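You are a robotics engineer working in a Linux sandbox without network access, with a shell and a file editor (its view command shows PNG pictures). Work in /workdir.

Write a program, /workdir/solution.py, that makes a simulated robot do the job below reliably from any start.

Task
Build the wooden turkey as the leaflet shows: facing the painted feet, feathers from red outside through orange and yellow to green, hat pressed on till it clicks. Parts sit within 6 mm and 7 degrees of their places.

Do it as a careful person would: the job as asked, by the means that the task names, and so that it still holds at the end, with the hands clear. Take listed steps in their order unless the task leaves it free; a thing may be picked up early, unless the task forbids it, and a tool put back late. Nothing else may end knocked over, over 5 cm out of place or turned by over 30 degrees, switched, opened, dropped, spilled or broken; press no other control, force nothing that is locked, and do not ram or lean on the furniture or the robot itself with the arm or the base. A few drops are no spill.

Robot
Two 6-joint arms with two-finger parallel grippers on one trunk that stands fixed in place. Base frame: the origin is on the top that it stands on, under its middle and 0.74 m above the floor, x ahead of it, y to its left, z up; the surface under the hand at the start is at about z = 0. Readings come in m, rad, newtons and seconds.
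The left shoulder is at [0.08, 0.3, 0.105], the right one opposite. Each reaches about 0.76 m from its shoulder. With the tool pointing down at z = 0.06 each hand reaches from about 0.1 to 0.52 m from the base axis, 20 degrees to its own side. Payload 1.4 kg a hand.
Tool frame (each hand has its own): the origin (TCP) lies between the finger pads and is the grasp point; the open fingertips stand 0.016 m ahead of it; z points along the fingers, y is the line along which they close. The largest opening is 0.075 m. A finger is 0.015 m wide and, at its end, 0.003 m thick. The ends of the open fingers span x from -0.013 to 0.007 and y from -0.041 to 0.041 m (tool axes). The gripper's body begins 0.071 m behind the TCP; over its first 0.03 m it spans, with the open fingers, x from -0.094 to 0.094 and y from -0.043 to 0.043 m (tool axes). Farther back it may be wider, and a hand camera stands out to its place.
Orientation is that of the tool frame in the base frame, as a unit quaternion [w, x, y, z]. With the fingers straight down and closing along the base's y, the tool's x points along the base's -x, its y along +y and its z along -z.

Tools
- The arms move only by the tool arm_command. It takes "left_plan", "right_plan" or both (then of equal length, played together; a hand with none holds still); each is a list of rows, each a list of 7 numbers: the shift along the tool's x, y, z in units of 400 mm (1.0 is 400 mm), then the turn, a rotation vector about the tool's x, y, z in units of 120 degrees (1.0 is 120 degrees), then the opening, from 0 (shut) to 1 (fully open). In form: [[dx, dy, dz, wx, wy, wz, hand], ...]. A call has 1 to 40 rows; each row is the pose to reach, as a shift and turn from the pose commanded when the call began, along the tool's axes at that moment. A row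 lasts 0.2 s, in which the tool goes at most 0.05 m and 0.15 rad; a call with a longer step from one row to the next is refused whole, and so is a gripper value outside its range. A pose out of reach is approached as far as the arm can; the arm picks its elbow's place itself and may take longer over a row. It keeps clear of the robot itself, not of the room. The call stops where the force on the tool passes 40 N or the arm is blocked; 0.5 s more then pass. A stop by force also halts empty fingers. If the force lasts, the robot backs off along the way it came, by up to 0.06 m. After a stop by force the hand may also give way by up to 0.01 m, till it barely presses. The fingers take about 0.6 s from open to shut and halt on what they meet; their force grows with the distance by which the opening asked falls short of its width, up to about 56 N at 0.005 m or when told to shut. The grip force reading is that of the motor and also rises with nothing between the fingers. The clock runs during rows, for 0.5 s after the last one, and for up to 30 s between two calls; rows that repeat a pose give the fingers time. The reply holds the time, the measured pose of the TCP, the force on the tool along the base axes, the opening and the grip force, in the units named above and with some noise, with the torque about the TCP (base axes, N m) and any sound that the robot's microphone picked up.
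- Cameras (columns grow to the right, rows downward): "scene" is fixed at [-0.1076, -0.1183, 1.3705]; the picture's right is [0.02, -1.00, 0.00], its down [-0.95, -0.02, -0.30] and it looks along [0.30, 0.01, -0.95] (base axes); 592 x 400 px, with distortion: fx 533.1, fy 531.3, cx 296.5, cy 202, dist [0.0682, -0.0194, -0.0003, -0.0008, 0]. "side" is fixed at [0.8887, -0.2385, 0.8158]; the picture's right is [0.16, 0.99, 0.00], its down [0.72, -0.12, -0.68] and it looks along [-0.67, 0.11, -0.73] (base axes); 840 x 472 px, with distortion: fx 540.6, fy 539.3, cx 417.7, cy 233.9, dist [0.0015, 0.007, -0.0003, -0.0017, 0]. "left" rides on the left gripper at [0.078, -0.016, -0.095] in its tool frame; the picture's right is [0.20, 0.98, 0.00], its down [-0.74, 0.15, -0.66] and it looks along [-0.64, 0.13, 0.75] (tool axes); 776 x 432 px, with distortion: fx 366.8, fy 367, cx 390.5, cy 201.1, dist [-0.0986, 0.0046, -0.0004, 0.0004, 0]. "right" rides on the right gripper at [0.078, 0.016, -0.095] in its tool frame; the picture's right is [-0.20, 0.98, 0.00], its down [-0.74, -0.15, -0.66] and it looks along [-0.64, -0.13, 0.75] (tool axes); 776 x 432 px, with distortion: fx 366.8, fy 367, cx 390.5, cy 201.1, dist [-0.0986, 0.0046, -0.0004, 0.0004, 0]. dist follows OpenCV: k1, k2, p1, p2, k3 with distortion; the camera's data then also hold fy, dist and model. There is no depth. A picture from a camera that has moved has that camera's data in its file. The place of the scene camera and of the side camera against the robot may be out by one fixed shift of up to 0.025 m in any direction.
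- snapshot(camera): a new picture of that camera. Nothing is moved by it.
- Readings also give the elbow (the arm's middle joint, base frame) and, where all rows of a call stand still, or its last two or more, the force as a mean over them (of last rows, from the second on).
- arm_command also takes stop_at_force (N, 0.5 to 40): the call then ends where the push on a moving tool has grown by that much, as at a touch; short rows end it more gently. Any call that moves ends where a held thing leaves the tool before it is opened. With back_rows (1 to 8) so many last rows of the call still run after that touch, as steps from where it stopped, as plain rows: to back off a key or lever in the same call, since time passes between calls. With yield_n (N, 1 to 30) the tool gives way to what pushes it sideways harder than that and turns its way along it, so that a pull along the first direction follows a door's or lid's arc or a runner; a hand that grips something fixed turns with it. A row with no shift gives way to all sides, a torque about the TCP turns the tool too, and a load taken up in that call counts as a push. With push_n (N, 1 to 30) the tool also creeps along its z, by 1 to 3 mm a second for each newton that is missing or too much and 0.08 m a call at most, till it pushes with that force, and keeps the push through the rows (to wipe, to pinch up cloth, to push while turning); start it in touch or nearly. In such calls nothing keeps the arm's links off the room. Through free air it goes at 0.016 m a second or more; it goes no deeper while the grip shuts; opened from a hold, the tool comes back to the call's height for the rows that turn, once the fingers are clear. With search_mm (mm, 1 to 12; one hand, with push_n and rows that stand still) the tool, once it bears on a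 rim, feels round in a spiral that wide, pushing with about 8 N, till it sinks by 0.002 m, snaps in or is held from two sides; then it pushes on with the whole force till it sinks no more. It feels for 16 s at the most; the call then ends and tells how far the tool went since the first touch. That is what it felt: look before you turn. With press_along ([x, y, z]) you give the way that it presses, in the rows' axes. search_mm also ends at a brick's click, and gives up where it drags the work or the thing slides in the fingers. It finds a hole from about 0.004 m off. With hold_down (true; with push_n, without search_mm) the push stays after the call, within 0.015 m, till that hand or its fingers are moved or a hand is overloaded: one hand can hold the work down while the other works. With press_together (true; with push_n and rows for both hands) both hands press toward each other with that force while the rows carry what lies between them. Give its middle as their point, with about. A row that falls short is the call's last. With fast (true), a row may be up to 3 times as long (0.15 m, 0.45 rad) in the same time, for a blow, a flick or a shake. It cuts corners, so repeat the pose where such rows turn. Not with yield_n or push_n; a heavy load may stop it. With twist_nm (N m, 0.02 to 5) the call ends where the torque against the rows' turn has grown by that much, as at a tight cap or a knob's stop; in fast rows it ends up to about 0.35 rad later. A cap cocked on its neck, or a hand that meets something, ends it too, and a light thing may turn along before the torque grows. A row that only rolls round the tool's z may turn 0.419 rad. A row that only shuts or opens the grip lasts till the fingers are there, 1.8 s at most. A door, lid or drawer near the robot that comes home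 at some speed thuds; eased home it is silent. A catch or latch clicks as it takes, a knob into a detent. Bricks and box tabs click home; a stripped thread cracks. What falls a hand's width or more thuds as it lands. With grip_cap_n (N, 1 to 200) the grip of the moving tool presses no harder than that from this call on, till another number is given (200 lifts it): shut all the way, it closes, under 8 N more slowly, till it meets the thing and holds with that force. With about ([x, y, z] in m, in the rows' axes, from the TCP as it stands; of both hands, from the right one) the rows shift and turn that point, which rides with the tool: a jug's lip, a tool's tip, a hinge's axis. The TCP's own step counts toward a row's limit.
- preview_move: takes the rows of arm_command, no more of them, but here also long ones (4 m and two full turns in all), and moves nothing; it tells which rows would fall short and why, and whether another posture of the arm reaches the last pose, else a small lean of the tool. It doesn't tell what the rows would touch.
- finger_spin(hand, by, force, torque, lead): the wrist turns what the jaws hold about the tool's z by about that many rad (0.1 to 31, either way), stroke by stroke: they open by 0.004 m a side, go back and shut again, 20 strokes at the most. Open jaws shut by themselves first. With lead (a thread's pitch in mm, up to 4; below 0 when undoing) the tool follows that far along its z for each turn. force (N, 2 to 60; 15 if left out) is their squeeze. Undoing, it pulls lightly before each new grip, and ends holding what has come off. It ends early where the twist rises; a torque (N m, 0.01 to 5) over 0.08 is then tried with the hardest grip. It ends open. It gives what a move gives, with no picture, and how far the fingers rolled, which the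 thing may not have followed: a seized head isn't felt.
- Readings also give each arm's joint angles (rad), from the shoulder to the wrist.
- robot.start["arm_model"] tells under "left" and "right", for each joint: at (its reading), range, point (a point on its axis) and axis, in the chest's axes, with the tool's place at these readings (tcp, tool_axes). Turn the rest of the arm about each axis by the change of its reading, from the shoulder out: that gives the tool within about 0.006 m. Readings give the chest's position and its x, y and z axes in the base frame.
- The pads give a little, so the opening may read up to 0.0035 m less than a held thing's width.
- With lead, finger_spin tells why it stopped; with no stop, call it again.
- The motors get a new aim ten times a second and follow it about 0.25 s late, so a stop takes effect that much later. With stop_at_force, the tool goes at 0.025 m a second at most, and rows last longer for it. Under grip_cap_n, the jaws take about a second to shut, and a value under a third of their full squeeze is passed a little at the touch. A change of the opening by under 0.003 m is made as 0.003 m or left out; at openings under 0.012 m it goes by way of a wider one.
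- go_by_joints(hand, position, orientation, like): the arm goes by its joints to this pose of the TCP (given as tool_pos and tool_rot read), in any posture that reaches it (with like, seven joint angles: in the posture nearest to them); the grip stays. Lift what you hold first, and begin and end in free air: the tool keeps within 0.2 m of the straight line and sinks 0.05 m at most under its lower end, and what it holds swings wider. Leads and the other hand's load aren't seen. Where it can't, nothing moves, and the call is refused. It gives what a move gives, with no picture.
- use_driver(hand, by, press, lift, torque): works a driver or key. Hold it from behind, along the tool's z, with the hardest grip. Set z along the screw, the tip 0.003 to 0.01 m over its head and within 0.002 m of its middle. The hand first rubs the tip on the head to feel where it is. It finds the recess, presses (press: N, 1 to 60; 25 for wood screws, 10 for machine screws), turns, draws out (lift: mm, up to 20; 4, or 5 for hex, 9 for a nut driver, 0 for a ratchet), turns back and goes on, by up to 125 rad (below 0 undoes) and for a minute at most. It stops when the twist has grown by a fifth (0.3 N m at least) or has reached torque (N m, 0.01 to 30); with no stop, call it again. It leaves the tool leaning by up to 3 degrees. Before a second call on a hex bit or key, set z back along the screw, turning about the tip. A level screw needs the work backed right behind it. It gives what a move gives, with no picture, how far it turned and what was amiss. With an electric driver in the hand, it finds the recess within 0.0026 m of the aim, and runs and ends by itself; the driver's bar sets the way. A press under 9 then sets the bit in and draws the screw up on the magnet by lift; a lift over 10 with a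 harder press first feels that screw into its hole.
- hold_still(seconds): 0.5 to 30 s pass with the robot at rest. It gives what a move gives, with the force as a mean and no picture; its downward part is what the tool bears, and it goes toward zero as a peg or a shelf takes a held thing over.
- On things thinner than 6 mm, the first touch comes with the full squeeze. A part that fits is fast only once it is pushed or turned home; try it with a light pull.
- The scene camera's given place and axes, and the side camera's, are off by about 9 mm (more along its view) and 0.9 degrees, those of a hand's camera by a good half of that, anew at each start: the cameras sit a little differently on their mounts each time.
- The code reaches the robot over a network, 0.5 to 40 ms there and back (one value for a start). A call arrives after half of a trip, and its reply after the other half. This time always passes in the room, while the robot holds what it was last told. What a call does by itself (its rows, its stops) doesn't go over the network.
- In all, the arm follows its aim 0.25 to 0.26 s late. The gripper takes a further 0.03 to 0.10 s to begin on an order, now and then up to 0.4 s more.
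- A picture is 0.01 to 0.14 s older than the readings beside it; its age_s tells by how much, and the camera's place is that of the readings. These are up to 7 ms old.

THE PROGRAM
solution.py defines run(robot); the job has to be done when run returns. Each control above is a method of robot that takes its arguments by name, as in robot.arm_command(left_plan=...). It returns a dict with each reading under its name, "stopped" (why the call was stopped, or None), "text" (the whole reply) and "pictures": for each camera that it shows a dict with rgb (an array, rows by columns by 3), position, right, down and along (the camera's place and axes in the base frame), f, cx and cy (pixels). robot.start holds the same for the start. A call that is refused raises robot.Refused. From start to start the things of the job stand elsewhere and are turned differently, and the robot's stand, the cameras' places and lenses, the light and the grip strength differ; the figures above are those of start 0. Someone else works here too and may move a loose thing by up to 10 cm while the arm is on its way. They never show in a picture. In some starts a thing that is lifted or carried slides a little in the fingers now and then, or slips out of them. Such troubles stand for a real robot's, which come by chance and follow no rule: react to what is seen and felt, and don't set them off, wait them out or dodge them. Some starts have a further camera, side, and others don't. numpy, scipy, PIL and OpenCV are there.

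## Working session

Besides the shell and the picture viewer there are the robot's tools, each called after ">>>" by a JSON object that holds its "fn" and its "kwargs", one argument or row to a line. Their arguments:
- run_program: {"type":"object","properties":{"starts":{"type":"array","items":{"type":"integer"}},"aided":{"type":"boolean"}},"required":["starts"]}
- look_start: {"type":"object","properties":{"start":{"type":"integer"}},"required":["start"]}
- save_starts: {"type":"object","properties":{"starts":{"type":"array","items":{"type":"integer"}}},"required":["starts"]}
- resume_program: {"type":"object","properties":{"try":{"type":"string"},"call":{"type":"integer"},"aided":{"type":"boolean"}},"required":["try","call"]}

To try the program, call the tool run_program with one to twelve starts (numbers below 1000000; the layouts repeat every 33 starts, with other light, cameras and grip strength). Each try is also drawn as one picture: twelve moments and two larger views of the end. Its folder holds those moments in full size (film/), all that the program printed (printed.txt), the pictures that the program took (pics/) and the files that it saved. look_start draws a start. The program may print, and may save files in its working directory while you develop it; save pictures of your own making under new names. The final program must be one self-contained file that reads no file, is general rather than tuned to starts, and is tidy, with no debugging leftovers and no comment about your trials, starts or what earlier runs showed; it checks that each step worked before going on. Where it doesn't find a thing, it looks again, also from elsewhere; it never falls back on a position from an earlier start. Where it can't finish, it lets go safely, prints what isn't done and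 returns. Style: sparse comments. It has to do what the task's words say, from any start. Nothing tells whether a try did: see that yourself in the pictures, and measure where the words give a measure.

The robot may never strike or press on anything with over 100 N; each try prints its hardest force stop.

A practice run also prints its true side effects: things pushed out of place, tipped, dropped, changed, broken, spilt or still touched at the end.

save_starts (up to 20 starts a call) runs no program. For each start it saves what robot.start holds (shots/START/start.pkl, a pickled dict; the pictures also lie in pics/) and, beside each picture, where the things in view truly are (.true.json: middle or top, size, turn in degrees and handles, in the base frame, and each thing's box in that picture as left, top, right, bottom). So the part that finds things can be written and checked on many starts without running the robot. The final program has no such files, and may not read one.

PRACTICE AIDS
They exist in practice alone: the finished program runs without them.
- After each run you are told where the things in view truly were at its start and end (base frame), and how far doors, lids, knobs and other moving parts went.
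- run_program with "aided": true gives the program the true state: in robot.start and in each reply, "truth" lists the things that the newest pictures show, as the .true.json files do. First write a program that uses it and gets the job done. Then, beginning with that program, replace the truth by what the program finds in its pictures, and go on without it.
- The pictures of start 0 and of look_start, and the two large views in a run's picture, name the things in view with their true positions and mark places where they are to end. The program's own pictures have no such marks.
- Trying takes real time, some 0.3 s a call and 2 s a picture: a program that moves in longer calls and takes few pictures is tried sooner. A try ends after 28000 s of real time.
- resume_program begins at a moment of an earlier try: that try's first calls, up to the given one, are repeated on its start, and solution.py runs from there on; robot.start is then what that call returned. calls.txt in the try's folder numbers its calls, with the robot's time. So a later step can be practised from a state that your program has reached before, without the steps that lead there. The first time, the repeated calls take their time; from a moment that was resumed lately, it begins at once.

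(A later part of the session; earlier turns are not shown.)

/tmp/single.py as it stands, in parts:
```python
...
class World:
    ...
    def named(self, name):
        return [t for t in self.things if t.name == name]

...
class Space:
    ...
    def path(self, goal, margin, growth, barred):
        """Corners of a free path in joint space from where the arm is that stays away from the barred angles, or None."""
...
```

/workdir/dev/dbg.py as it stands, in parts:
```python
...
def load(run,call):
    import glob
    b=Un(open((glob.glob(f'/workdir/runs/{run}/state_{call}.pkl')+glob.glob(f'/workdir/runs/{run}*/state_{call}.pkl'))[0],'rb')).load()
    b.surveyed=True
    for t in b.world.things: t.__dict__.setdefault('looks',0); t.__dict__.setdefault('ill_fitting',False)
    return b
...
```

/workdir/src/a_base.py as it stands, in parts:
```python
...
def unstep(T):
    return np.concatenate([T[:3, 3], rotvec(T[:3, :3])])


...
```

>>> {"fn": "run_program", "kwargs": {
  "starts": [66,67,68,69,70,71,72,74]
}}

```text
start 66: the program ran to its end; ended at 1058 s after 900 calls; force stops 0; side effects: none; picture: runs/041_start66/film.png
truly, at the start (base frame, m): turkey stand middle [0.328, -0.109, 0.013], turned 173.0 degrees; tail block middle [0.464, -0.456, 0.069], turned -95.0 degrees; turkey body middle [0.202, -0.429, 0.053], turned 127.0 degrees; turkey wing middle [0.316, -0.429, 0.032], turned 85.0 degrees; turkey wing middle [0.306, -0.537, 0.032], turned -95.0 degrees; turkey head middle [0.15, -0.488, 0.009], turned 29.0 degrees; red feather middle [0.235, 0.199, 0.076], turned -117.0 degrees; orange feather middle [0.351, 0.231, 0.076], turned -117.0 degrees; yellow feather middle [0.279, 0.086, 0.076], turned -117.0 degrees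; green feather middle [0.253, 0.244, 0.076], turned -117.0 degrees; yellow feather middle [0.327, 0.183, 0.076], turned -117.0 degrees; orange feather middle [0.21, 0.151, 0.076], turned -117.0 degrees; red feather middle [0.303, 0.134, 0.076], turned -117.0 degrees; turkey hat middle [0.17, -0.149, 0.015], turned 123.0 degrees; feather holder middle [0.272, 0.18, 0.011], turned -117.0 degrees; parts holder middle [0.386, -0.49, 0.013], turned -95.0 degrees
truly, at the end (base frame, m): turkey stand middle [0.328, -0.109, 0.013], turned 173.0 degrees; tail block middle [0.323, -0.154, 0.069], turned -7.0 degrees; turkey body middle [0.33, -0.094, 0.065], turned 173.0 degrees; turkey wing middle [0.27, -0.087, 0.079], turned 173.0 degrees; turkey wing middle [0.39, -0.102, 0.079], turned -7.0 degrees; turkey head middle [0.331, -0.09, 0.148], turned 172.0 degrees; red feather middle [0.41, -0.165, 0.137], turned 173.0 degrees; orange feather middle [0.386, -0.16, 0.158], turned 173.0 degrees; yellow feather middle [0.357, -0.158, 0.172], turned 173.0 degrees; green feather middle [0.323, -0.151, 0.177], turned 173.0 degrees; yellow feather middle [0.288, -0.15, 0.172], turned 173.0 degrees; orange feather middle [0.259, -0.148, 0.158], turned -7.0 degrees; red feather middle [0.235, -0.143, 0.137], turned 173.0 degrees; turkey hat middle [0.33, -0.095, 0.205], turned 28.0 degrees; feather holder middle [0.273, 0.18, 0.011], turned -117.0 degrees; parts holder middle [0.386, -0.49, 0.013], turned -95.0 degrees
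wing: the wing does not sit in the fingers as it should
orange: the orange has slipped out of the fingers
green: the green has slipped out of the fingers
The turkey is built.

start 67: the program ran to its end; ended at 1041 s after 893 calls; force stops 0; side effects: none; picture: runs/041_start67/film.png
truly, at the start (base frame, m): turkey stand middle [0.401, -0.164, 0.013], turned -68.0 degrees; tail block middle [0.513, -0.422, 0.069], turned -92.0 degrees; turkey body middle [0.181, -0.414, 0.053], turned -77.0 degrees; turkey wing middle [0.364, -0.404, 0.032], turned 88.0 degrees; turkey wing middle [0.361, -0.513, 0.032], turned -92.0 degrees; turkey head middle [0.199, -0.618, 0.009], turned 40.0 degrees; red feather middle [0.239, 0.088, 0.076], turned -76.0 degrees; orange feather middle [0.307, 0.188, 0.076], turned -76.0 degrees; yellow feather middle [0.345, 0.031, 0.076], turned -76.0 degrees; green feather middle [0.226, 0.141, 0.076], turned -76.0 degrees; yellow feather middle [0.32, 0.136, 0.076], turned -76.0 degrees; orange feather middle [0.251, 0.036, 0.076], turned -76.0 degrees; red feather middle [0.332, 0.084, 0.076], turned -76.0 degrees; turkey hat middle [0.155, -0.222, 0.015], turned -73.0 degrees; parts holder middle [0.437, -0.46, 0.013], turned -92.0 degrees; feather holder middle [0.28, 0.098, 0.011], turned -76.0 degrees
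truly, at the end (base frame, m): turkey stand middle [0.401, -0.164, 0.013], turned -68.0 degrees; tail block middle [0.443, -0.147, 0.069], turned 112.0 degrees; turkey body middle [0.387, -0.17, 0.065], turned 112.0 degrees; turkey wing middle [0.364, -0.114, 0.079], turned 112.0 degrees; turkey wing middle [0.409, -0.226, 0.079], turned -68.0 degrees; turkey head middle [0.382, -0.171, 0.148], turned -68.0 degrees; red feather middle [0.408, -0.066, 0.137], turned 112.0 degrees; orange feather middle [0.466, -0.206, 0.158], turned -68.0 degrees; yellow feather middle [0.43, -0.115, 0.172], turned -68.0 degrees; green feather middle [0.443, -0.147, 0.177], turned -68.0 degrees; yellow feather middle [0.453, -0.18, 0.172], turned -68.0 degrees; orange feather middle [0.417, -0.088, 0.158], turned -68.0 degrees; red feather middle [0.473, -0.229, 0.137], turned -68.0 degrees; turkey hat middle [0.387, -0.17, 0.205], turned -141.0 degrees; feather holder middle [0.28, 0.099, 0.011], turned -76.0 degrees; parts holder middle [0.437, -0.46, 0.013], turned -92.0 degrees
yellow: the yellow has slipped out of the fingers
The turkey is built.

start 68: the program ran to its end; ended at 1124 s after 1012 calls; force stops 0; side effects: none; picture: runs/041_start68/film.png
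truly, at the start (base frame, m): turkey stand middle [0.367, -0.119, 0.013], turned 2.0 degrees; tail block middle [0.445, -0.33, 0.069], turned -90.0 degrees; turkey body middle [0.21, -0.353, 0.053], turned 57.0 degrees; turkey wing middle [0.295, -0.316, 0.032], turned 90.0 degrees; turkey wing middle [0.295, -0.425, 0.032], turned -90.0 degrees; turkey head middle [0.247, -0.545, 0.009], turned -109.0 degrees; red feather middle [0.346, 0.281, 0.076], turned -97.0 degrees; orange feather middle [0.446, 0.35, 0.076], turned -97.0 degrees; yellow feather middle [0.426, 0.189, 0.076], turned -97.0 degrees; green feather middle [0.353, 0.334, 0.076], turned -97.0 degrees; yellow feather middle [0.439, 0.296, 0.076], turned -97.0 degrees; orange feather middle [0.34, 0.227, 0.076], turned -97.0 degrees; red feather middle [0.432, 0.243, 0.076], turned -97.0 degrees; turkey hat middle [0.288, 0.04, 0.015], turned -156.0 degrees; feather holder middle [0.388, 0.275, 0.011], turned -97.0 degrees; parts holder middle [0.37, -0.37, 0.013], turned -90.0 degrees
truly, at the end (base frame, m): turkey stand middle [0.367, -0.119, 0.013], turned 2.0 degrees; tail block middle [0.365, -0.074, 0.069], turned 2.0 degrees; turkey body middle [0.367, -0.134, 0.065], turned 1.0 degrees; turkey wing middle [0.428, -0.133, 0.079], turned 1.0 degrees; turkey wing middle [0.307, -0.136, 0.079], turned -179.0 degrees; turkey head middle [0.367, -0.139, 0.148], turned 0.0 degrees; red feather middle [0.277, -0.077, 0.137], turned -178.0 degrees; orange feather middle [0.429, -0.07, 0.158], turned 2.0 degrees; yellow feather middle [0.331, -0.073, 0.172], turned -178.0 degrees; green feather middle [0.365, -0.075, 0.177], turned -178.0 degrees; yellow feather middle [0.4, -0.071, 0.172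], turned -178.0 degrees; orange feather middle [0.301, -0.075, 0.158], turned -178.0 degrees; red feather middle [0.453, -0.072, 0.137], turned -178.0 degrees; turkey hat middle [0.367, -0.134, 0.205], turned 147.0 degrees; parts holder middle [0.37, -0.37, 0.013], turned -90.0 degrees; feather holder middle [0.389, 0.275, 0.011], turned -97.0 degrees
body: the body has slipped out of the fingers
body: no way is found to set in the body
body: no way is found to set in the body
body: no way is found to set in the body
green: the green has slipped out of the fingers
The turkey is built.

start 69: the program ran to its end; ended at 663 s after 352 calls; force stops 0; side effects: none; picture: runs/041_start69/film.png
truly, at the start (base frame, m): turkey stand middle [0.241, -0.159, 0.013], turned -87.0 degrees; tail block middle [0.494, -0.496, 0.069], turned -91.0 degrees; turkey body middle [0.255, -0.371, 0.053], turned 13.0 degrees; turkey wing middle [0.344, -0.48, 0.032], turned 89.0 degrees; turkey wing middle [0.343, -0.589, 0.032], turned -91.0 degrees; turkey head middle [0.108, -0.463, 0.009], turned 7.0 degrees; red feather middle [0.324, 0.114, 0.076], turned -102.0 degrees; orange feather middle [0.429, 0.174, 0.076], turned -102.0 degrees; yellow feather middle [0.396, 0.016, 0.076], turned -102.0 degrees; green feather middle [0.336, 0.167, 0.076], turned -102.0 degrees; yellow feather middle [0.418, 0.122, 0.076], turned -102.0 degrees; orange feather middle [0.313, 0.061, 0.076], turned -102.0 degrees; red feather middle [0.407, 0.069, 0.076], turned -102.0 degrees; turkey hat middle [0.407, -0.095, 0.015], turned -127.0 degrees; feather holder middle [0.366, 0.105, 0.011], turned -102.0 degrees; parts holder middle [0.418, -0.535, 0.013],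 turned -91.0 degrees
truly, at the end (base frame, m): turkey stand middle [0.241, -0.159, 0.013], turned -87.0 degrees; tail block middle [0.29, -0.157, 0.07], turned 93.0 degrees; turkey body middle [0.244, -0.167, 0.074], turned 94.0 degrees; turkey wing middle [0.344, -0.48, 0.032], turned 89.0 degrees; turkey wing middle [0.343, -0.589, 0.032], turned -91.0 degrees; turkey head middle [0.108, -0.463, 0.009], turned 7.0 degrees; red feather middle [0.324, 0.114, 0.076], turned -102.0 degrees; orange feather middle [0.429, 0.174, 0.076], turned -102.0 degrees; yellow feather middle [0.396, 0.016, 0.076], turned -102.0 degrees; green feather middle [0.336, 0.167, 0.076], turned -102.0 degrees; yellow feather middle [0.418, 0.122, 0.076], turned -102.0 degrees; orange feather middle [0.313, 0.061, 0.076], turned -102.0 degrees; red feather middle [0.407, 0.069, 0.076], turned -102.0 degrees; turkey hat middle [0.407, -0.095, 0.015], turned -127.0 degrees; feather holder middle [0.366, 0.105, 0.011], turned -102.0 degrees; parts holder middle [0.418, -0.535, 0.013], turned -91.0 degrees
body: the body has slipped out of the fingers
body: the body is not found
body: the body is not found
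body: the body is not found
Not done: body, wing, wing, head, hat, red, red, orange, orange, yellow, yellow, green, the hat's click

start 70: the program ran to its end; ended at 1134 s after 904 calls; force stops 0; side effects: none; picture: runs/041_start70/film.png
truly, at the start (base frame, m): turkey stand middle [0.354, -0.206, 0.013], turned -15.0 degrees; tail block middle [0.459, -0.477, 0.069], turned -106.0 degrees; turkey body middle [0.181, -0.473, 0.018], turned -111.0 degrees; turkey wing middle [0.318, -0.422, 0.032], turned 74.0 degrees; turkey wing middle [0.289, -0.527, 0.032], turned -106.0 degrees; turkey head middle [0.361, -0.333, 0.013], turned 38.0 degrees; red feather middle [0.221, 0.167, 0.076], turned -106.0 degrees; orange feather middle [0.329, 0.221, 0.076], turned -106.0 degrees; yellow feather middle [0.286, 0.065, 0.076], turned -106.0 degrees; green feather middle [0.235, 0.219, 0.076], turned -106.0 degrees; yellow feather middle [0.315, 0.169, 0.076], turned -106.0 degrees; orange feather middle [0.207, 0.115, 0.076], turned -106.0 degrees; red feather middle [0.301, 0.117, 0.076], turned -106.0 degrees; turkey hat middle [0.462, -0.061, 0.015], turned -97.0 degrees; feather holder middle [0.262, 0.155, 0.011], turned -106.0 degrees; parts holder middle [0.376, -0.495, 0.013], turned -106.0 degrees
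truly, at the end (base frame, m): turkey stand middle [0.355, -0.206, 0.013], turned -15.0 degrees; tail block middle [0.366, -0.163, 0.069], turned -15.0 degrees; turkey body middle [0.351, -0.221, 0.065], turned 165.0 degrees; turkey wing middle [0.409, -0.236, 0.079], turned -15.0 degrees; turkey wing middle [0.293, -0.205, 0.079], turned 165.0 degrees; turkey head middle [0.35, -0.225, 0.148], turned -15.0 degrees; red feather middle [0.451, -0.185, 0.137], turned 165.0 degrees; orange feather middle [0.305, -0.143, 0.158], turned 165.0 degrees; yellow feather middle [0.333, -0.154, 0.172], turned 165.0 degrees; green feather middle [0.366, -0.165, 0.177], turned 165.0 degrees; yellow feather middle [0.4, -0.171, 0.172], turned 165.0 degrees; orange feather middle [0.428, -0.179, 0.158], turned -15.0 degrees; red feather middle [0.281, -0.139, 0.137], turned -15.0 degrees; turkey hat middle [0.351, -0.221, 0.205], turned -67.0 degrees; feather holder middle [0.262, 0.156, 0.011], turned -106.0 degrees
hat: no free way for the left arm
orange: the orange has slipped out of the fingers
The turkey is built.

start 71: the program ran to its end; ended at 1225 s after 942 calls; force stops 0; side effects: none; picture: runs/041_start71/film.png
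truly, at the start (base frame, m): turkey stand middle [0.34, -0.224, 0.013], turned -177.0 degrees; tail block middle [0.37, -0.498, 0.069], turned -87.0 degrees; turkey body middle [0.103, -0.573, 0.053], turned 29.0 degrees; turkey wing middle [0.219, -0.491, 0.032], turned 93.0 degrees; turkey wing middle [0.225, -0.6, 0.032], turned -87.0 degrees; turkey head middle [0.284, -0.366, 0.009], turned 124.0 degrees; red feather middle [0.184, 0.093, 0.076], turned -91.0 degrees; orange feather middle [0.275, 0.173, 0.076], turned -91.0 degrees; yellow feather middle [0.273, 0.011, 0.076], turned -91.0 degrees; green feather middle [0.184, 0.147, 0.076], turned -91.0 degrees; yellow feather middle [0.274, 0.119, 0.076], turned -91.0 degrees; orange feather middle [0.183, 0.039, 0.076], turned -91.0 degrees; red feather middle [0.273, 0.065, 0.076], turned -91.0 degrees; turkey hat middle [0.161, -0.184, 0.015], turned -105.0 degrees; turkey leaflet middle [0.576, -0.16, 0.133], turned -91.0 degrees; feather holder middle [0.226, 0.092, 0.011], turned -91.0 degrees
truly, at the end (base frame, m): turkey stand middle [0.342, -0.22, 0.013], turned 179.0 degrees; tail block middle [0.308, -0.368, 0.012], turned 27.0 degrees; turkey body middle [0.342, -0.205, 0.065], turned 180.0 degrees; turkey wing middle [0.282, -0.205, 0.079], turned 180.0 degrees; turkey wing middle [0.402, -0.205, 0.079], turned 0.0 degrees; turkey head middle [0.342, -0.198, 0.148], turned 180.0 degrees; red feather middle [0.246, -0.434, 0.029], turned 124.0 degrees; orange feather middle [0.461, -0.471, 0.003], turned 153.0 degrees; yellow feather middle [0.273, 0.011, 0.076], turned -91.0 degrees; green feather middle [0.185, 0.147, 0.076], turned -91.0 degrees; yellow feather middle [0.274, 0.119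, 0.076], turned -91.0 degrees; orange feather middle [0.411, -0.421, 0.01], turned -118.0 degrees; red feather middle [0.443, -0.403, 0.007], turned -113.0 degrees; turkey hat middle [0.342, -0.201, 0.205], turned 126.0 degrees; feather holder middle [0.226, 0.093, 0.011], turned -91.0 degrees
hat: the hat is not as it was thought to be
orange: the orange is not in its place
orange: the orange or its place has shifted
tail: no way is found to set in the tail
tail: no way is found to set in the tail
tail: no way is found to set in the tail
tail: no way is found to set in the tail
tail: no way is found to set in the tail
tail: no way is found to set in the tail
tail: no way is found to set in the tail
tail: no way is found to set in the tail
tail: no way is found to set in the tail
tail: no way is found to set in the tail
tail: no way is found to set in the tail
Not done: tail, red, orange, yellow, yellow, green

start 72: the program ran to its end; ended at 1279 s after 1116 calls; force stops 0; side effects: none; picture: runs/041_start72/film.png
truly, at the start (base frame, m): turkey stand middle [0.359, -0.16, 0.013], turned 128.0 degrees; tail block middle [0.317, -0.441, 0.069], turned -76.0 degrees; turkey body middle [0.287, -0.658, 0.053], turned 91.0 degrees; turkey wing middle [0.168, -0.463, 0.032], turned 104.0 degrees; turkey wing middle [0.194, -0.569, 0.032], turned -76.0 degrees; turkey head middle [0.4, -0.576, 0.01], turned 12.0 degrees; red feather middle [0.248, 0.103, 0.076], turned -74.0 degrees; orange feather middle [0.312, 0.206, 0.076], turned -74.0 degrees; yellow feather middle [0.357, 0.05, 0.076], turned -74.0 degrees; green feather middle [0.233, 0.155, 0.076], turned -74.0 degrees; yellow feather middle [0.327, 0.154, 0.076], turned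 -74.0 degrees; orange feather middle [0.263, 0.051, 0.076], turned -74.0 degrees; red feather middle [0.342, 0.102, 0.076], turned -74.0 degrees; turkey hat middle [0.17, -0.24, 0.015], turned 124.0 degrees; feather holder middle [0.289, 0.114, 0.011], turned -74.0 degrees; parts holder middle [0.254, -0.498, 0.013], turned -76.0 degrees
truly, at the end (base frame, m): turkey stand middle [0.359, -0.16, 0.013], turned 128.0 degrees; tail block middle [0.324, -0.187, 0.069], turned -52.0 degrees; turkey body middle [0.371, -0.15, 0.065], turned 127.0 degrees; turkey wing middle [0.408, -0.198, 0.079], turned -53.0 degrees; turkey wing middle [0.335, -0.102, 0.079], turned 127.0 degrees; turkey head middle [0.375, -0.147, 0.148], turned 127.0 degrees; red feather middle [0.268, -0.118, 0.137], turned -52.0 degrees; orange feather middle [0.361, -0.239, 0.158], turned -52.0 degrees; yellow feather middle [0.344, -0.215, 0.172], turned -52.0 degrees; green feather middle [0.322, -0.188, 0.177], turned -54.0 degrees; yellow feather middle [0.3, -0.161, 0.172], turned 128.0 degrees; orange feather middle [0.284, -0.137, 0.158], turned 128.0 degrees; red feather middle [0.377, -0.257, 0.137], turned -52.0 degrees; turkey hat middle [0.371, -0.15, 0.205], turned 121.0 degrees; parts holder middle [0.253, -0.498, 0.013], turned -76.0 degrees; feather holder middle [0.289, 0.115, 0.011], turned -74.0 degrees
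hat: the hat has slipped out of the fingers
hat: the left arm was stopped: stopped in row 9 (left hand): the arm was blocked; the commanded pose is now the measured one
hat: the hat or its place has shifted
hat: the fingers shut to 20 mm on the hat
hat: the hat is not as it was thought to be
hat: the hat is not as it was thought to be
red: the red has slipped out of the fingers
orange: the orange has slipped out of the fingers
yellow: the yellow has slipped out of the fingers
Not done: the hat's click

start 74: the program ran to its end; ended at 1543 s after 1233 calls; force stops 0; side effects: none; picture: runs/041_start74/film.png
truly, at the start (base frame, m): turkey stand middle [0.351, -0.091, 0.013], turned -38.0 degrees; tail block middle [0.426, -0.36, 0.069], turned -87.0 degrees; turkey body middle [0.378, -0.591, 0.053], turned -87.0 degrees; turkey wing middle [0.275, -0.354, 0.032], turned 93.0 degrees; turkey wing middle [0.281, -0.462, 0.032], turned -87.0 degrees; turkey head middle [0.606, -0.458, 0.009], turned -171.0 degrees; red feather middle [0.37, 0.209, 0.076], turned -87.0 degrees; orange feather middle [0.456, 0.295, 0.076], turned -87.0 degrees; yellow feather middle [0.464, 0.133, 0.076], turned -87.0 degrees; green feather middle [0.367, 0.263, 0.076], turned -87.0 degrees; yellow feather middle [0.458, 0.236, 0.076], turned -87.0 degrees; orange feather middle [0.373, 0.155, 0.076], turned -87.0 degrees; red feather middle [0.461, 0.187, 0.076], turned -87.0 degrees; turkey hat middle [0.244, 0.173, 0.015], turned -83.0 degrees; feather holder middle [0.412, 0.211, 0.011], turned -87.0 degrees; parts holder middle [0.353, -0.404, 0.013], turned -87.0 degrees
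truly, at the end (base frame, m): turkey stand middle [0.351, -0.091, 0.013], turned -38.0 degrees; tail block middle [0.379, -0.055, 0.069], turned -38.0 degrees; turkey body middle [0.342, -0.103, 0.065], turned -38.0 degrees; turkey wing middle [0.389, -0.14, 0.079], turned -38.0 degrees; turkey wing middle [0.44, 0.148, 0.025], turned -118.0 degrees; turkey head middle [0.34, -0.105, 0.148], turned -38.0 degrees; red feather middle [0.31, 0.0, 0.137], turned 142.0 degrees; orange feather middle [0.428, -0.096, 0.158], turned 142.0 degrees; yellow feather middle [0.509, 0.014, 0.013], turned -87.0 degrees; green feather middle [0.38, -0.053, 0.177], turned 142.0 degrees; yellow feather middle [0.351, -0.034, 0.172], turned -38.0 degrees; orange feather middle [0.328, -0.016, 0.158], turned -38.0 degrees; red feather middle [0.449, -0.108, 0.137], turned -38.0 degrees; turkey hat middle [0.345, -0.1, 0.205], turned -104.0 degrees; parts holder middle [0.353, -0.404, 0.013], turned -87.0 degrees; feather holder middle [0.413, 0.211, 0.011], turned -88.0 degrees
wing: the wing has slipped out of the fingers
wing: the fingers shut to 0 mm on the wing
wing: the fingers shut to 0 mm on the wing
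wing: no way is found to set in the wing
wing: no way is found to set in the wing
wing: no way is found to set in the wing
wing: no way is found to set in the wing
wing: no way is found to set in the wing
wing: no way is found to set in the wing
wing: no way is found to set in the wing
wing: no way is found to set in the wing
wing: no way is found to set in the wing
yellow: the yellow has slipped out of the fingers
yellow: the yellow is not found
yellow: no way is found to set in the yellow
yellow: no way is found to set in the yellow
yellow: no way is found to set in the yellow
yellow: no way is found to set in the yellow
yellow: no way is found to set in the yellow
yellow: no way is found to set in the yellow
The turkey is built.
```

```bash
cd /workdir; grep -n "DROPPING\|MISHAP\|=== step" runs/041_start71/log.txt | cut -c1-130 | head -30; W=210 dev/L 041_start71 | grep -v "fingers [lr]" | awk '/=== step 9 orange/{f=1} f{print; n++} n>75{exit}'
```

```text
12:=== step 0 tail call 24 t=36.2 real 42
42:=== step 1 body call 67 t=79.6 real 94
67:=== step 2 wing call 105 t=118.3 real 139
105:=== step 3 wing call 154 t=178.0 real 215
182:=== step 4 head call 253 t=292.4 real 371
230:=== step 5 hat call 326 t=369.2 real 470
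237:!!! MISHAP call 333 the hat is not as it was thought to be
242:=== step 5 hat call 337 t=384.4 real 490
272:=== step 6 red call 385 t=434.7 real 548
336:=== step 7 red call 481 t=531.6 real 676
389:=== step 8 orange call 563 t=619.1 real 791
423:=== step 9 orange call 606 t=669.2 real 849
451:!!! MISHAP call 645 the orange is not in its place
453:=== step 9 orange call 645 t=713.1 real 903
471:!!! MISHAP call 667 the orange or its place has shifted
492:=== step 0 tail call 681 t=753.9 real 976
510:!!! MISHAP call 701 no way is found to set in the tail
516:=== step 0 tail call 705 t=805.3 real 1041
525:!!! MISHAP call 708 no way is found to set in the tail
527:=== step 0 tail call 708 t=811.1 real 1055
539:!!! MISHAP call 731 no way is found to set in the tail
541:=== step 0 tail call 731 t=865.5 real 1107
555:!!! MISHAP call 752 no way is found to set in the tail
565:=== step 0 tail call 761 t=943.9 real 1208
578:!!! MISHAP call 776 no way is found to set in the tail
580:=== step 0 tail call 776 t=973.1 real 1240
595:!!! MISHAP call 797 no way is found to set in the tail
597:=== step 0 tail call 797 t=1008.0 real 1280
611:!!! MISHAP call 818 no way is found to set in the tail
618:=== step 0 tail call 822 t=1059.0 real 1334
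=== step 9 orange call 606 t=669.2 real 849
 > confirm call 606 []
 > confirm call 606 []
 > confirm call 606 []
 > confirm call 606 []
 > pick call 606 orange [264.4 178.   76.2] right at [ 0.  0. 66.] z[ 5.  0. -9.] w6 open36 cost2.1 [  25.2 2499.9   15.5    1.9]
  look 609 right  [4 seen]
  look 612 right  [4 seen]
  look 615 right  [4 seen]
  look 618 right  [4 seen]
    shortfall call 622 1.5 F [-2.5, -5.3, -2.0]
    shortfall call 622 1.5 F [-2.5, -5.3, -2.0]
  look 623 right orange+(95/77,92,s1,x0) [4 seen]
 > seat call 623 orange right at [-0.2  0.1 65. ] z[ 5.  0. -9.] w6 open36 cost2.4
  look 626 right orange+(98/70,53,s1,x0) [10 seen]
    tip call 626 [ 5.4 -0.9 14.3] rot [-0.  -0.4  0.3] sd [0.5 0.2 0.4] F [0.1, -0.9, 1.7]
    tip call 628 [-0.3 -0.4  4.1] rot [-0.   0.   0.1] sd [1.  0.7 0.6] F [-0.7, 0.9, 0.3]
  look 629 right orange+(97/63,47,s1,x0) [10 seen]
    tip call 629 [-1.2 -0.2  5.1] rot [0.1 0.3 0.4] sd [0.5 0.1 0.4] F [-0.7, 0.9, 0.3]
    tip call 631 [0.4 0.8 2.3] rot [0.2 0.  0.2] sd [0.6 0.3 0.5] F [-0.8, 1.8, 0.1]
  look 632 right wing?(77/77,13,s0,x0)(77/77,13,s0,x0)(66/66,12,s3,x1) orange+(99/64,44,s1,x0) [9 seen]
    tip call 632 [0.7 0.7 2.2] rot [0.2 0.  0.2] sd [0.5 0.1 0.4] F [-0.8, 1.8, 0.1]
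    tip call 634 [-1.1  1.  -3.8] rot [ 0.2  0.2 -0.1] sd [0.8 0.5 0.5] F [-0.2, 1.5, 1.0]
    tip call 636 [-1.   0.9 -7. ] rot [0.3 0.3 0. ] sd [0.9 0.5 0.6] F [-0.5, 1.3, 1.4]
  look 640 right orange+(99/48,31,s1,x0) [10 seen]
    tip call 640 [ -0.7   0.1 -20.4] rot [0.1 0.1 0.2] sd [0.5 0.1 0.4] F [-0.1, 0.4, 0.4]
 > let_go call 640 
  look 645 right wing?(81/81,10,s0,x0)(81/81,10,s0,x0)(81/81,10,s2,x0) [10 seen]
!!! MISHAP call 645 the orange is not in its place
 > recover call 645 []
=== step 9 orange call 645 t=713.1 real 903
 > confirm call 645 []
 > confirm call 645 []
 > confirm call 645 []
 > confirm call 645 []
 > pick call 645 orange [ 268.8 -269.   154.4] right at [ 0.  0. 82.] z[  0.   0. -10.] w6 open36 cost0.3 [  97.1 3157.3   19.9    7.3]
  look 650 right orange+(60/55,136,s2,x4)(60/56,137,s2,x3)(53/53,102,s12,x9) [12 seen]
  look 653 right orange+(55/51,131,s1,x2)(54/50,131,s1,x2)(79/77,125,s15,x5) [12 seen]
  look 656 right orange+(60/53,125,s1,x2)(60/54,125,s1,x2)(78/75,131,s17,x2) [10 seen]
  look 659 right orange+(59/55,118,s1,x3)(60/56,118,s1,x3)(66/63,144,s17,x1) [11 seen]
    shortfall call 663 2.5 F [-0.5, -0.6, -4.6]
    shortfall call 663 2.5 F [-0.5, -0.6, -4.6]
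  SHIFT 664 stand on table [14.9  2.3  0.1] 4deg
  SHIFT 664 rack on table [ 7.7 -1.   0. ] 0deg
  SHIFT 664 quiver on table [ 6.9 -1.1  0. ] 0deg
  look 664 right stand+(43/40,60,s1,x2)(96/92,51,s1,x30)(96/88,48,s8,x1) tail+(32/20,138,s0,x2)(61/52,77,s6,x13)(59/51,72,s12,x3) body+(34/33,130,s1,x2)(17/16,156,s2,x1)(75/72,128,s13,x8) wing+(2/0,42,s1,x1)(95
 > seat call 664 orange right at [ 2.6 -0.  82.3] z[  0.  -0. -10.] w6 open36 cost0.4
  look 667 right tail?(55/54,106,s1,x11)(56/55,106,s1,x11)(67/62,84,s11,x2) red-(16/13,112,s3,x1)(18/13,112,s3,x1)(38/30,79,s48,x11) orange-(33/23,120,s1,x9)(37/26,119,s1,x12)(33/21,97,s5,x17) [8 seen]
!!! MISHAP call 667 the orange or its place has shifted
 > recover call 667 [('red', 2, True), ('orange', 1, True)]
 > measure_in_hand call 669 
  SHIFT 674 orange in hand [-10.   -0.1  -7.3] 8deg
  look 674 left tail-(18/18,86,s1,x1)(16/16,87,s1,x2)(33/33,96,s9,x15) red?(11/9,178,s2,x1)(12/10,179,s2,x0)(61/60,189,s20,x27) orange+(97/95,78,s10,x16)(99/96,77,s10,x17)(95/92,80,s14,x9) [8 seen]
  SHIFT 675 stand on table [-14.9  -1.8  -0.1] 5deg
  look 675 right orange+(58/47,154,s1,x2)(58/44,154,s0,x1)(83/82,133,s16,x2) red+(33/12,70,s1,x0)(100/100,40,s5,x14)(100/100,37,s18,x2) orange+(93/76,55,s2,x0) [6 seen]
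  SHIFT 676 stand on table [14.4  2.2  0.8] 4deg
  look 676 left stand+(59/45,49,s6,x22)(70/60,50,s2,x5)(73/61,51,s11,x1) rack+(28/26,137,s0,x2)(88/86,121,s2,x16)(86/83,123,s6,x8) tail-(28/27,69,s5,x3)(12/12,91,s2,x1)(16/14,89,s3,x3) body+(36/35,142,s6,x14)(7
  look 677 right orange+(93/73,58,s0,x0) [4 seen]
 > overview call 677 
  look 680 scene orange+(100/100,22,s0,x0) [11 seen]
  FOUND tail in scene at [ 290.7 -262.4   83. ] z [-0. -0.  1.] in None was None
  SHIFT 681 tail on table [16.1  1.   0. ] 4deg
  look 681 side tail+(34/30,121,s1,x1)(34/29,123,s0,x2)(68/63,135,s4,x5) red-(0/0,22,s1,x0)(16/11,37,s1,x0)(30/18,44,s2,x2) orange-(5/1,73,s2,x0)(19/0,75,s2,x3)(18/0,74,s3,x1) red?(71/12,41,s1,x6)(77/8,39,s1,x6
  FOUND red in side at [ 239.9 -261.   170.2] z [-0.6 -0.   0.8] in tail was [ 220.4 -261.4  162.6]
 > confirm call 681 []
=== step 0 tail call 681 t=753.9 real 976
  SHIFT 684 stand on table [ 0.1 -8.1  0.1] 0deg
  SHIFT 684 rack on table [-0.7 -8.   0. ] 0deg
  SHIFT 684 quiver on table [ 1.2 -7.8  0. ] 0deg
  SHIFT 684 tail on table [ 3.8 -8.5 -0.5] 3deg
  look 684 right wing?(52/46,46,s1,x2)(52/39,33,s1,x0)(42/31,36,s3,x1) orange?(27/11,36,s4,x5) red-(33/29,104,s3,x5)(28/18,78,s2,x10)(53/50,89,s8,x8) orange+(88/73,58,s0,x0) [9 seen]
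 > set_down call 684 
  SHIFT 695 tail on table [ 12.9 -13.9  -0.1] 4deg
  look 695 right stand+(52/52,139,s2,x2)(79/79,107,s1,x3)(79/79,107,s7,x0) tail-(36/34,121,s2,x2)(31/22,136,s3,x6)(45/43,127,s10,x6) body?(70/54,44,s1,x0)(52/38,38,s0,x2)(51/35,39,s4,x1) wing?(28/27,92,s2,x1)(5
  FOUND orange in right at [ 461.7 -476.8    3. ] z [-0.5 -0.9  0. ] in None was None
 > confirm call 695 ['tail']
```

```bash
cd /workdir; dev/M 041_start71 2 0.55 632 640 645 650 659 664; cat > /tmp/a.py <<'EOF'
import sys; sys.path.insert(0,'/workdir/dev')
import os; os.chdir('/tmp')
from dbg import *
b=load('041_start71',645)
for s in b.steps[6:10]:
    for t in b.world.named(s.name):
        if t.parent is s.owner:
            for u in t.kind.turns:
                d=unstep(inv(s.socket)@t.local@u)
                if np.linalg.norm(d[:3])<0.012 and abs(d[5])<1: print(s.name,d[:3]*1000,np.degrees(d[3:]),np.sqrt(np.diag(b.world.belief.P[t.slot,t.slot]))*[1000,1000,1000,57,57,57])
EOF
python3 /tmp/a.py; cat src/d_vision.py
```

```text
red [-0.1  0.1 -0.4] [ 0.2 -3.  -0.5] [0.1 0.1 0.1 0.1 0.1 0.1]
red [0.2 0.1 0.3] [-0.2  2.4 -0.5] [0.1 0.1 0.2 0.1 0.1 0.1]
orange [-0.4  0.5 -0.3] [-0.8 -2.8 -5.7] [0.3 0.1 0.6 0.1 0.4 0.3]
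orange [ 0.2  0.  -5.2] [-0.6  1.7 -5.1] [0.3 0.2 0.5 0.2 1.4 0.4]
from c_kit import *

# ---------------------------------------------------------------- pictures

# Per paint, against the table's grey: log(R/G) and log(G/B), the direction in which they vary, their spread
# along and across it, log brightness and its spread.
COLOURS = np.array([
    [0.00, 0.00, 60, 0.05, 0.03, -0.15, 0.40],
    [-0.04, -0.06, 55, 0.06, 0.035, -0.90, 0.28],
    [0.21, 0.11, 42, 0.07, 0.03, -0.50, 0.35],
    [0.15, 0.30, 62, 0.06, 0.03, -0.05, 0.38],
    [0.30, 0.24, 60, 0.09, 0.035, -0.55, 0.38],
    [0.32, 0.36, 68, 0.09, 0.035, -0.20, 0.38],
    [0.04, 0.09, 62, 0.07, 0.03, 0.10, 0.38],
    [0.82, 0.08, 8, 0.22, 0.09, -0.70, 0.45],
    [0.55, 0.64, 60, 0.15, 0.06, -0.45, 0.42],
    [0.19, 0.90, 85, 0.21, 0.06, -0.35, 0.42],
    [-0.20, 0.42, 115, 0.14, 0.10, -0.55, 0.42],
    [0.00, -0.02, 60, 0.05, 0.03, 0.35, 0.22]])


def colour_table():
    u, v, light = np.meshgrid(np.linspace(-0.8, 1.8, 105), np.linspace(-0.6, 2.0, 105), np.linspace(-2, 1, 16), indexing="ij")
    odds = []
    for cu, cv, direction, along, across, level, shading in COLOURS:
        d = math.cos(rad(direction)), math.sin(rad(direction))
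        a, b = (u - cu) * d[0] + (v - cv) * d[1], (v - cv) * d[0] - (u - cu) * d[1]
        odds.append((1 + ((a / along) ** 2 + (b / across) ** 2 + ((light - level) / shading) ** 2) / 6) ** -4.5)
    odds = np.array(odds).reshape(len(COLOURS), -1)
    return (odds / (0.35 * odds.sum(0) + 0.65 * odds.max(0) + 0.002)).astype(np.float32)


COLOUR_TABLE = colour_table()
MODEL_ERROR = 0.0003


class View:
    """One picture, with its lens and maps of how well each pixel fits each paint."""

    def __init__(self, name, picture, balance):
        self.name = name
        self.rgb = picture["rgb"].astype(np.float32)
        self.height, self.width = self.rgb.shape[:2]
        self.f = np.array([picture["f"], picture.get("fy", picture["f"])])
        self.centre = np.array([picture["cx"], picture["cy"]])
        self.dist = np.asarray(picture.get("dist", np.zeros(5)), float)
        axes = np.column_stack([picture["right"], picture["down"], picture["along"]])
        self.given = pose(picture["position"], Rotation.from_matrix(axes).as_matrix())
        log = np.log(cv2.GaussianBlur(self.rgb, (0, 0), 0.7) + 10)
        u, v, light = log[..., 0] - log[..., 1], log[..., 1] - log[..., 2], log.mean(-1)
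        plain = ((np.hypot(u - 0.05, v - 0.05) < 0.17) & (light > 4.3))[::4, ::4]
        if plain.sum() > 200:
            balance += plain.mean() * np.array([np.median(m[::4, ::4][plain]) for m in (u, v, light)] + [1])
        u0, v0, light0 = balance[:3] / balance[3]
        cells = [np.clip(np.rint((m - low) / size), 0, top).astype(np.int32)
                 for m, low, size, top in ((u, u0 - 0.8, 0.025, 104), (v, v0 - 0.6, 0.025, 104), (light, light0 - 2, 0.2, 15))]
        self.cell = (cells[0] * 105 + cells[1]) * 16 + cells[2]
        self.light, self.warmth = light, u + v - np.float32(u0 + v0)
        self.cache = {}

    def layer(self, index, blur=0):
        if (index, blur) not in self.cache:
            if blur:
                self.cache[index, blur] = cv2.GaussianBlur(self.layer(index), (0, 0), blur)
            else:
                self.cache[index, blur] = self.light * 2.5 if index == LIGHT else COLOUR_TABLE[index][self.cell]
        return self.cache[index, blur]

    def bend(self, xy):
        k1, k2, p1, p2, k3 = self.dist
        x, y = xy[..., 0], xy[..., 1]
        r2 = np.minimum(x * x + y * y, 2.5)
        g = 1 + r2 * (k1 + r2 * (k2 + r2 * k3))
        return np.stack([x * g + 2 * p1 * x * y + p2 * (r2 + 2 * x * x), y * g + 2 * p2 * x * y + p1 * (r2 + 2 * y * y)], -1)

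    def pixel(self, points):
        return self.bend(points[..., :2] / np.maximum(points[..., 2:], 1e-3)) * self.f + self.centre

    def ray(self, pixels):
        goal = (np.asarray(pixels, float) - self.centre) / self.f
        xy = goal.copy()
        for _ in range(14):
            xy += goal - self.bend(xy)
        return np.concatenate([xy, np.ones(xy.shape[:-1] + (1,))], -1)

    def inside(self, pixels, border=3):
        return ((pixels >= border) & (pixels <= [self.width - 1 - border, self.height - 1 - border])).all(-1)

    @staticmethod
    def read(image, pixels):
        flat = pixels.reshape(len(pixels), -1, 2).astype(np.float32)
        out = cv2.remap(image, flat, None, cv2.INTER_LINEAR, borderMode=cv2.BORDER_REPLICATE)
        return out.reshape(pixels.shape[:-1] + image.shape[2:])


def cast(rays, scene):
    """For rays from the camera (z = 1): depth and paint of the first solid hit. scene lists (shape, pose in the camera)."""
    depth, paint = np.full(len(rays), np.inf), np.full(len(rays), -1)
    dirs = unit(rays)
    for shape, T in scene:
        for solid in shape.solids:
            c = T[:3, :3] @ solid.middle + T[:3, 3]
            near = np.flatnonzero(c @ c - np.maximum(dirs @ c, 0) ** 2 < solid.radius ** 2)
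            if not len(near):
                continue
            normals = solid.normals @ T[:3, :3].T
            slope = rays[near] @ normals.T
            t = (normals @ T[:3, 3] - solid.offsets) / np.where(np.abs(slope) < 1e-9, 1e-9, slope)
            enter = np.where(slope < 0, t, -np.inf).max(1)
            hit = (enter < np.where(slope >= 0, t, np.inf).min(1)) & (enter > 0) & (enter < depth[near])
            depth[near[hit]], paint[near[hit]] = enter[hit], solid.paint
    return depth, paint


class Outline:
    """The edge samples of one shape that a view should show."""

    def __init__(self, view, shape, T, others):
        self.view, self.made, self.paint = view, T, shape.solids[0].paint
        eye = inv(T)[:3, 3]
        sight = unit(eye - shape.points)
        front1, front2 = (shape.n1 * sight).sum(1), (shape.n2 * sight).sum(1)
        rim = (front1 > 0) != (front2 > 0)
        P = apply(T, shape.points)
        px = view.pixel(P)
        along = view.pixel(P + shape.tangent @ T[:3, :3].T) - px
        keep = rim | ((front1 > 0) & (shape.kind == SHARP)) | ((front1 > 0.2) & (shape.kind == MARK))
        keep &= (P[:, 2] > 0.02) & view.inside(px)
        length = np.linalg.norm(along, axis=1)
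        keep &= shape.rank * np.clip(length[keep].sum() / 250, 2.0, 5.0) < length
        i = np.flatnonzero(keep)
        if not len(i):
            self.index, self.weight = i, np.zeros(0)
            return
        P, px, rim, kind = P[i], px[i], rim[i], shape.kind[i]
        self.coarse = math.hypot(1, MODEL_ERROR * view.f[0] / np.median(P[:, 2]))
        normal = unit(along[i][:, ::-1] * [1, -1])
        w1, w2 = (((view.pixel(P + w[i] @ T[:3, :3].T) - px) * normal).sum(1) for w in (shape.w1, shape.w2))
        normal *= np.where(np.where(front1[i] > front2[i], w1, w2) > 0, -1, 1)[:, None]
        wide = np.minimum(np.abs(w1), np.abs(w2))
        keep = rim | (wide > np.where(kind == MARK, 2.0, 3.5))
        slack = 0.0015 + 4 * P[:, 2] / view.f[0]
        depth, behind = cast(np.concatenate([view.ray(px + 2.5 * normal), P / P[:, 2:]]), others + [(shape, T)])
        (outer, own), inner = depth.reshape(2, -1), cast(view.ray(px - 2.5 * normal), others)[0]
        keep &= (own > P[:, 2] - 0.0006) & (outer > P[:, 2] - 2 * slack) & (inner > P[:, 2] - 3 * slack)
        same = behind[:len(i)] == shape.paint[i]
        keep &= ~(same & (kind != MARK) & (np.abs(outer - P[:, 2]) < slack) & (rim | (wide < 5)))
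        i = i[keep]
        self.index, self.points, self.tangent = i, shape.points[i], unit(shape.tangent[i])
        self.normal, self.marks = normal[keep], kind[keep] == MARK
        self.vague = (kind != MARK)[keep] & (same | ~rim)[keep]
        self.layer = np.where(self.vague, LIGHT, shape.paint[i])
        self.sign = np.where(self.marks, shape.tone[i], 1)
        self.weight = np.where(self.vague, 0.3, 1.0)

    def __len__(self):
        return len(self.index)

    def pixels(self, T):
        return self.view.pixel(apply(T, self.points))

    def contrast(self, pixels, reach, blur=0, rows=slice(None)):
        """How much each sample's two sides differ as they should, for pixels of shape (samples, ..., 2)."""
        out = np.zeros(pixels.shape[:-1], np.float32)
        layers, lift = self.layer[rows], (-1,) + (1,) * (pixels.ndim - 2)
        offset = (self.normal[rows] * reach).reshape(lift + (2,))
        for layer in np.unique(layers):
            k = layers == layer
            image = self.view.layer(layer, blur)
            out[k] = self.view.read(image, pixels[k] - offset[k]) - self.view.read(image, pixels[k] + offset[k])
        out = np.where(self.vague[rows].reshape(lift), np.abs(out), out * self.sign[rows].reshape(lift))
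        return np.clip(out, -0.5, 1) * self.view.inside(pixels, 1)

    def measure(self, T, blur):
        """Find each sample's edge along its normal. Keeps the rays of what was found, and a weight for each."""
        view, blur = self.view, blur * self.coarse
        reach = int(2 * blur + 3)
        steps = np.arange(-reach, reach + 0.1, 0.5)
        px = self.pixels(T)
        line = px[:, None] + steps[:, None] * self.normal[:, None]
        side = (self.normal[:, ::-1] * [1, -1])[:, None]
        rgb = sum(view.read(view.rgb, line + s * side) for s in (-2, -1, 0, 1, 2)) / 5
        rgb = cv2.blur(rgb, (2, 1), anchor=(0, 0))
        slope = rgb[:, 2:-1] - rgb[:, :-3]
        mean = cv2.blur(rgb, (13, 1))[:, 1:-2]
        shade = (slope * unit(mean)).sum(-1)
        strength = np.sqrt(np.maximum(3 * (slope ** 2).sum(-1) - 2.5 * shade ** 2, 0))
        steps, line = steps[1:-2] + 0.25, line[:, 1:-2] + 0.25 * self.normal[:, None]
        peak = np.zeros(strength.shape, bool)
        peak[:, 1:-1] = (strength[:, 1:-1] >= strength[:, :-2]) & (strength[:, 1:-1] > strength[:, 2:])
        crisp = np.minimum(strength / (0.1 * mean.mean(-1) + 3), 1.5)
        contrast = self.contrast(line, 1.8)
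        quality = peak * crisp * np.clip(0.25 + 1.5 * contrast, 0, 1)
        best = np.clip((quality * np.exp(-0.5 * (steps / blur) ** 2)).argmax(1), 1, len(steps) - 2)
        k = np.arange(len(best))
        a, b, c = (strength[k, best + d] for d in (-1, 0, 1))
        shift = steps[best] + 0.5 * np.clip((a - c) / (2 * (a - 2 * b + c) - 1e-6), -0.5, 0.5)
        self.found = view.ray(px + shift[:, None] * self.normal)
        self.quality = np.clip((quality[k, best] - 0.1) * 2, 0, 1) * view.inside(px)
        self.painted = contrast[k, best] > 0.05

    def residuals(self, T):
        """Distances in pixels from the found edges, and their derivatives by a step of T in the shape's own axes."""
        P, R = apply(T, self.points), T[:3, :3]
        plane = np.cross(P, self.tangent @ R.T)
        plane /= np.linalg.norm(plane[:, :2], axis=1, keepdims=True) + 1e-12
        plane *= np.sign((plane[:, :2] * self.normal).sum(1))[:, None] * self.view.f[0]
        pull = plane @ R / P[:, 2:]
        return (plane * self.found).sum(1), np.hstack([pull, np.cross(self.points, pull)])

    def normal_equations(self, T, blur):
        """Information and pull for a step of T; a swelling of the whole outline is allowed for."""
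        r, J = self.residuals(T)
        w = self.quality * self.weight / (1 + (r / (0.6 * blur * self.coarse)) ** 2) ** 2
        w *= 1 / 0.5 ** 2 / (1 + w.sum() / 50)
        J = np.column_stack([J, ~self.vague])
        H, b = J.T @ (J * w[:, None]), J.T @ (w * r)
        share = H[:6, 6] / (H[6, 6] + 1 / 0.25 ** 2)
        return H[:6, :6] - np.outer(share, H[6, :6]), b[:6] - share * b[6]

    def motion(self, T):
        """Derivatives of the samples' pixels by a step of T, shape (samples, 2, 6)."""
        base = self.pixels(T)
        return np.stack([(self.pixels(T @ step(d)) - base) / 1e-5 for d in np.eye(6) * 1e-5], -1)

    def support(self, T):
        """The shares of the samples that lie on an edge, and on one with the right paint."""
        self.measure(T, 1.2)
        self.hits = (np.abs(self.residuals(T)[0]) < 1.2 * self.coarse) & (self.quality > 0.2)
        return [float(hits @ self.weight / self.weight.sum()) for hits in (self.hits, self.hits & self.painted)]


def search(outline, T, modes, rng):
    """The normal vector z for which the outline at T @ step(modes @ z) fits the picture best, and how far it may stray in pixels."""
    rows = np.flatnonzero(rng.random(len(outline)) < 220 / len(outline))
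    base, flow = outline.pixels(T)[rows], outline.motion(T)[rows] @ modes
    across = (flow * outline.normal[rows][:, :, None]).sum(1)
    _, sizes, axes = np.linalg.svd(across / math.sqrt(len(rows)), full_matrices=False)
    count = int((sizes > 0.6).sum())
    if count == 0:
        return np.zeros(6), sizes[0]
    sizes, axes = sizes[:count], axes[:count]
    flow = (flow @ axes.T).astype(np.float32)
    weight = outline.weight[rows] / outline.weight[rows].sum()
    crowd = rng.normal(size=(600 if sizes[0] > 3 else 200, count)) * 1.3
    crowd[0] = 0
    for reach in (12, 8, 5, 3.5, 2.5, 1.8, 1.8):
        if reach > max(2.0, sizes[0]):
            continue
        pixels = base[:, None] + np.swapaxes(flow @ crowd.T.astype(np.float32), 1, 2)
        score = weight @ outline.contrast(pixels, reach, round(reach / 2) if reach > 2 else 0, rows) - 0.005 * (crowd ** 2).sum(1)
        best, size = crowd[np.argsort(-score)[:24]], len(crowd) * 2 // 3 if len(crowd) > 450 else len(crowd) - 24
        jitter = np.minimum(0.6 * reach / sizes, 0.7) * rng.uniform(0.2, 1.2, (size, 1))
        crowd = np.concatenate([best, best[rng.integers(0, 24, size) ** 2 // 24] + rng.normal(size=(size, count)) * jitter])
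    return crowd[0] @ axes, sizes[0]


class Fit:
    """Where a shape shows in a view, near the pose T (in the camera) with covariance S."""

    def __init__(self, view, shape, T, S, others, rng):
        self.support = self.painted = self.size = self.stray = 0.0
        modes, guess = root(S), T
        outline = Outline(view, shape, T, others)
        if outline.weight.sum() < 10:
            return
        z, self.stray = search(outline, T, modes, rng)
        for blur in (2.0, 1.3, 1.0):
            T = guess @ step(modes @ z)
            if np.abs(outline.pixels(T) - outline.pixels(outline.made)).max() > 2.5:
                outline = Outline(view, shape, T, others)
                if outline.weight.sum() < 10:
                    return
            outline.measure(T, blur)
            for _ in range(3):
                self.information, pull = outline.normal_equations(guess @ step(modes @ z), blur)
                z = z + np.linalg.solve(np.eye(6) + modes.T @ self.information @ modes, modes.T @ pull - z)
        self.pose = guess @ step(modes @ z)
        self.pull = outline.normal_equations(self.pose, 1.0)[1]
        self.outline, self.surprise = outline, float(z @ z)
        self.size, (self.support, self.painted) = outline.weight.sum(), outline.support(self.pose)

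    def absent(self):
        """Are the edges missing, and not just faint against a like colour?"""
        if self.size <= 35 or self.support > 0.45:
            return False
        outline = self.outline
        inner = outline.view.read(outline.view.layer(outline.paint), outline.pixels(self.pose) - 2.5 * outline.normal)
        return self.support < 0.15 or outline.weight @ ((inner < 0.15) & ~(outline.hits | outline.vague | outline.marks)) > 0.1 * self.size

    def good(self, least=0.58):
        stray = min(self.stray, 20)
        return (self.support > max(least, 0.55 + 0.01 * stray) and self.painted > 0.25 + 0.015 * stray
                and self.support * self.size > 10 + 2.5 * stray)
```

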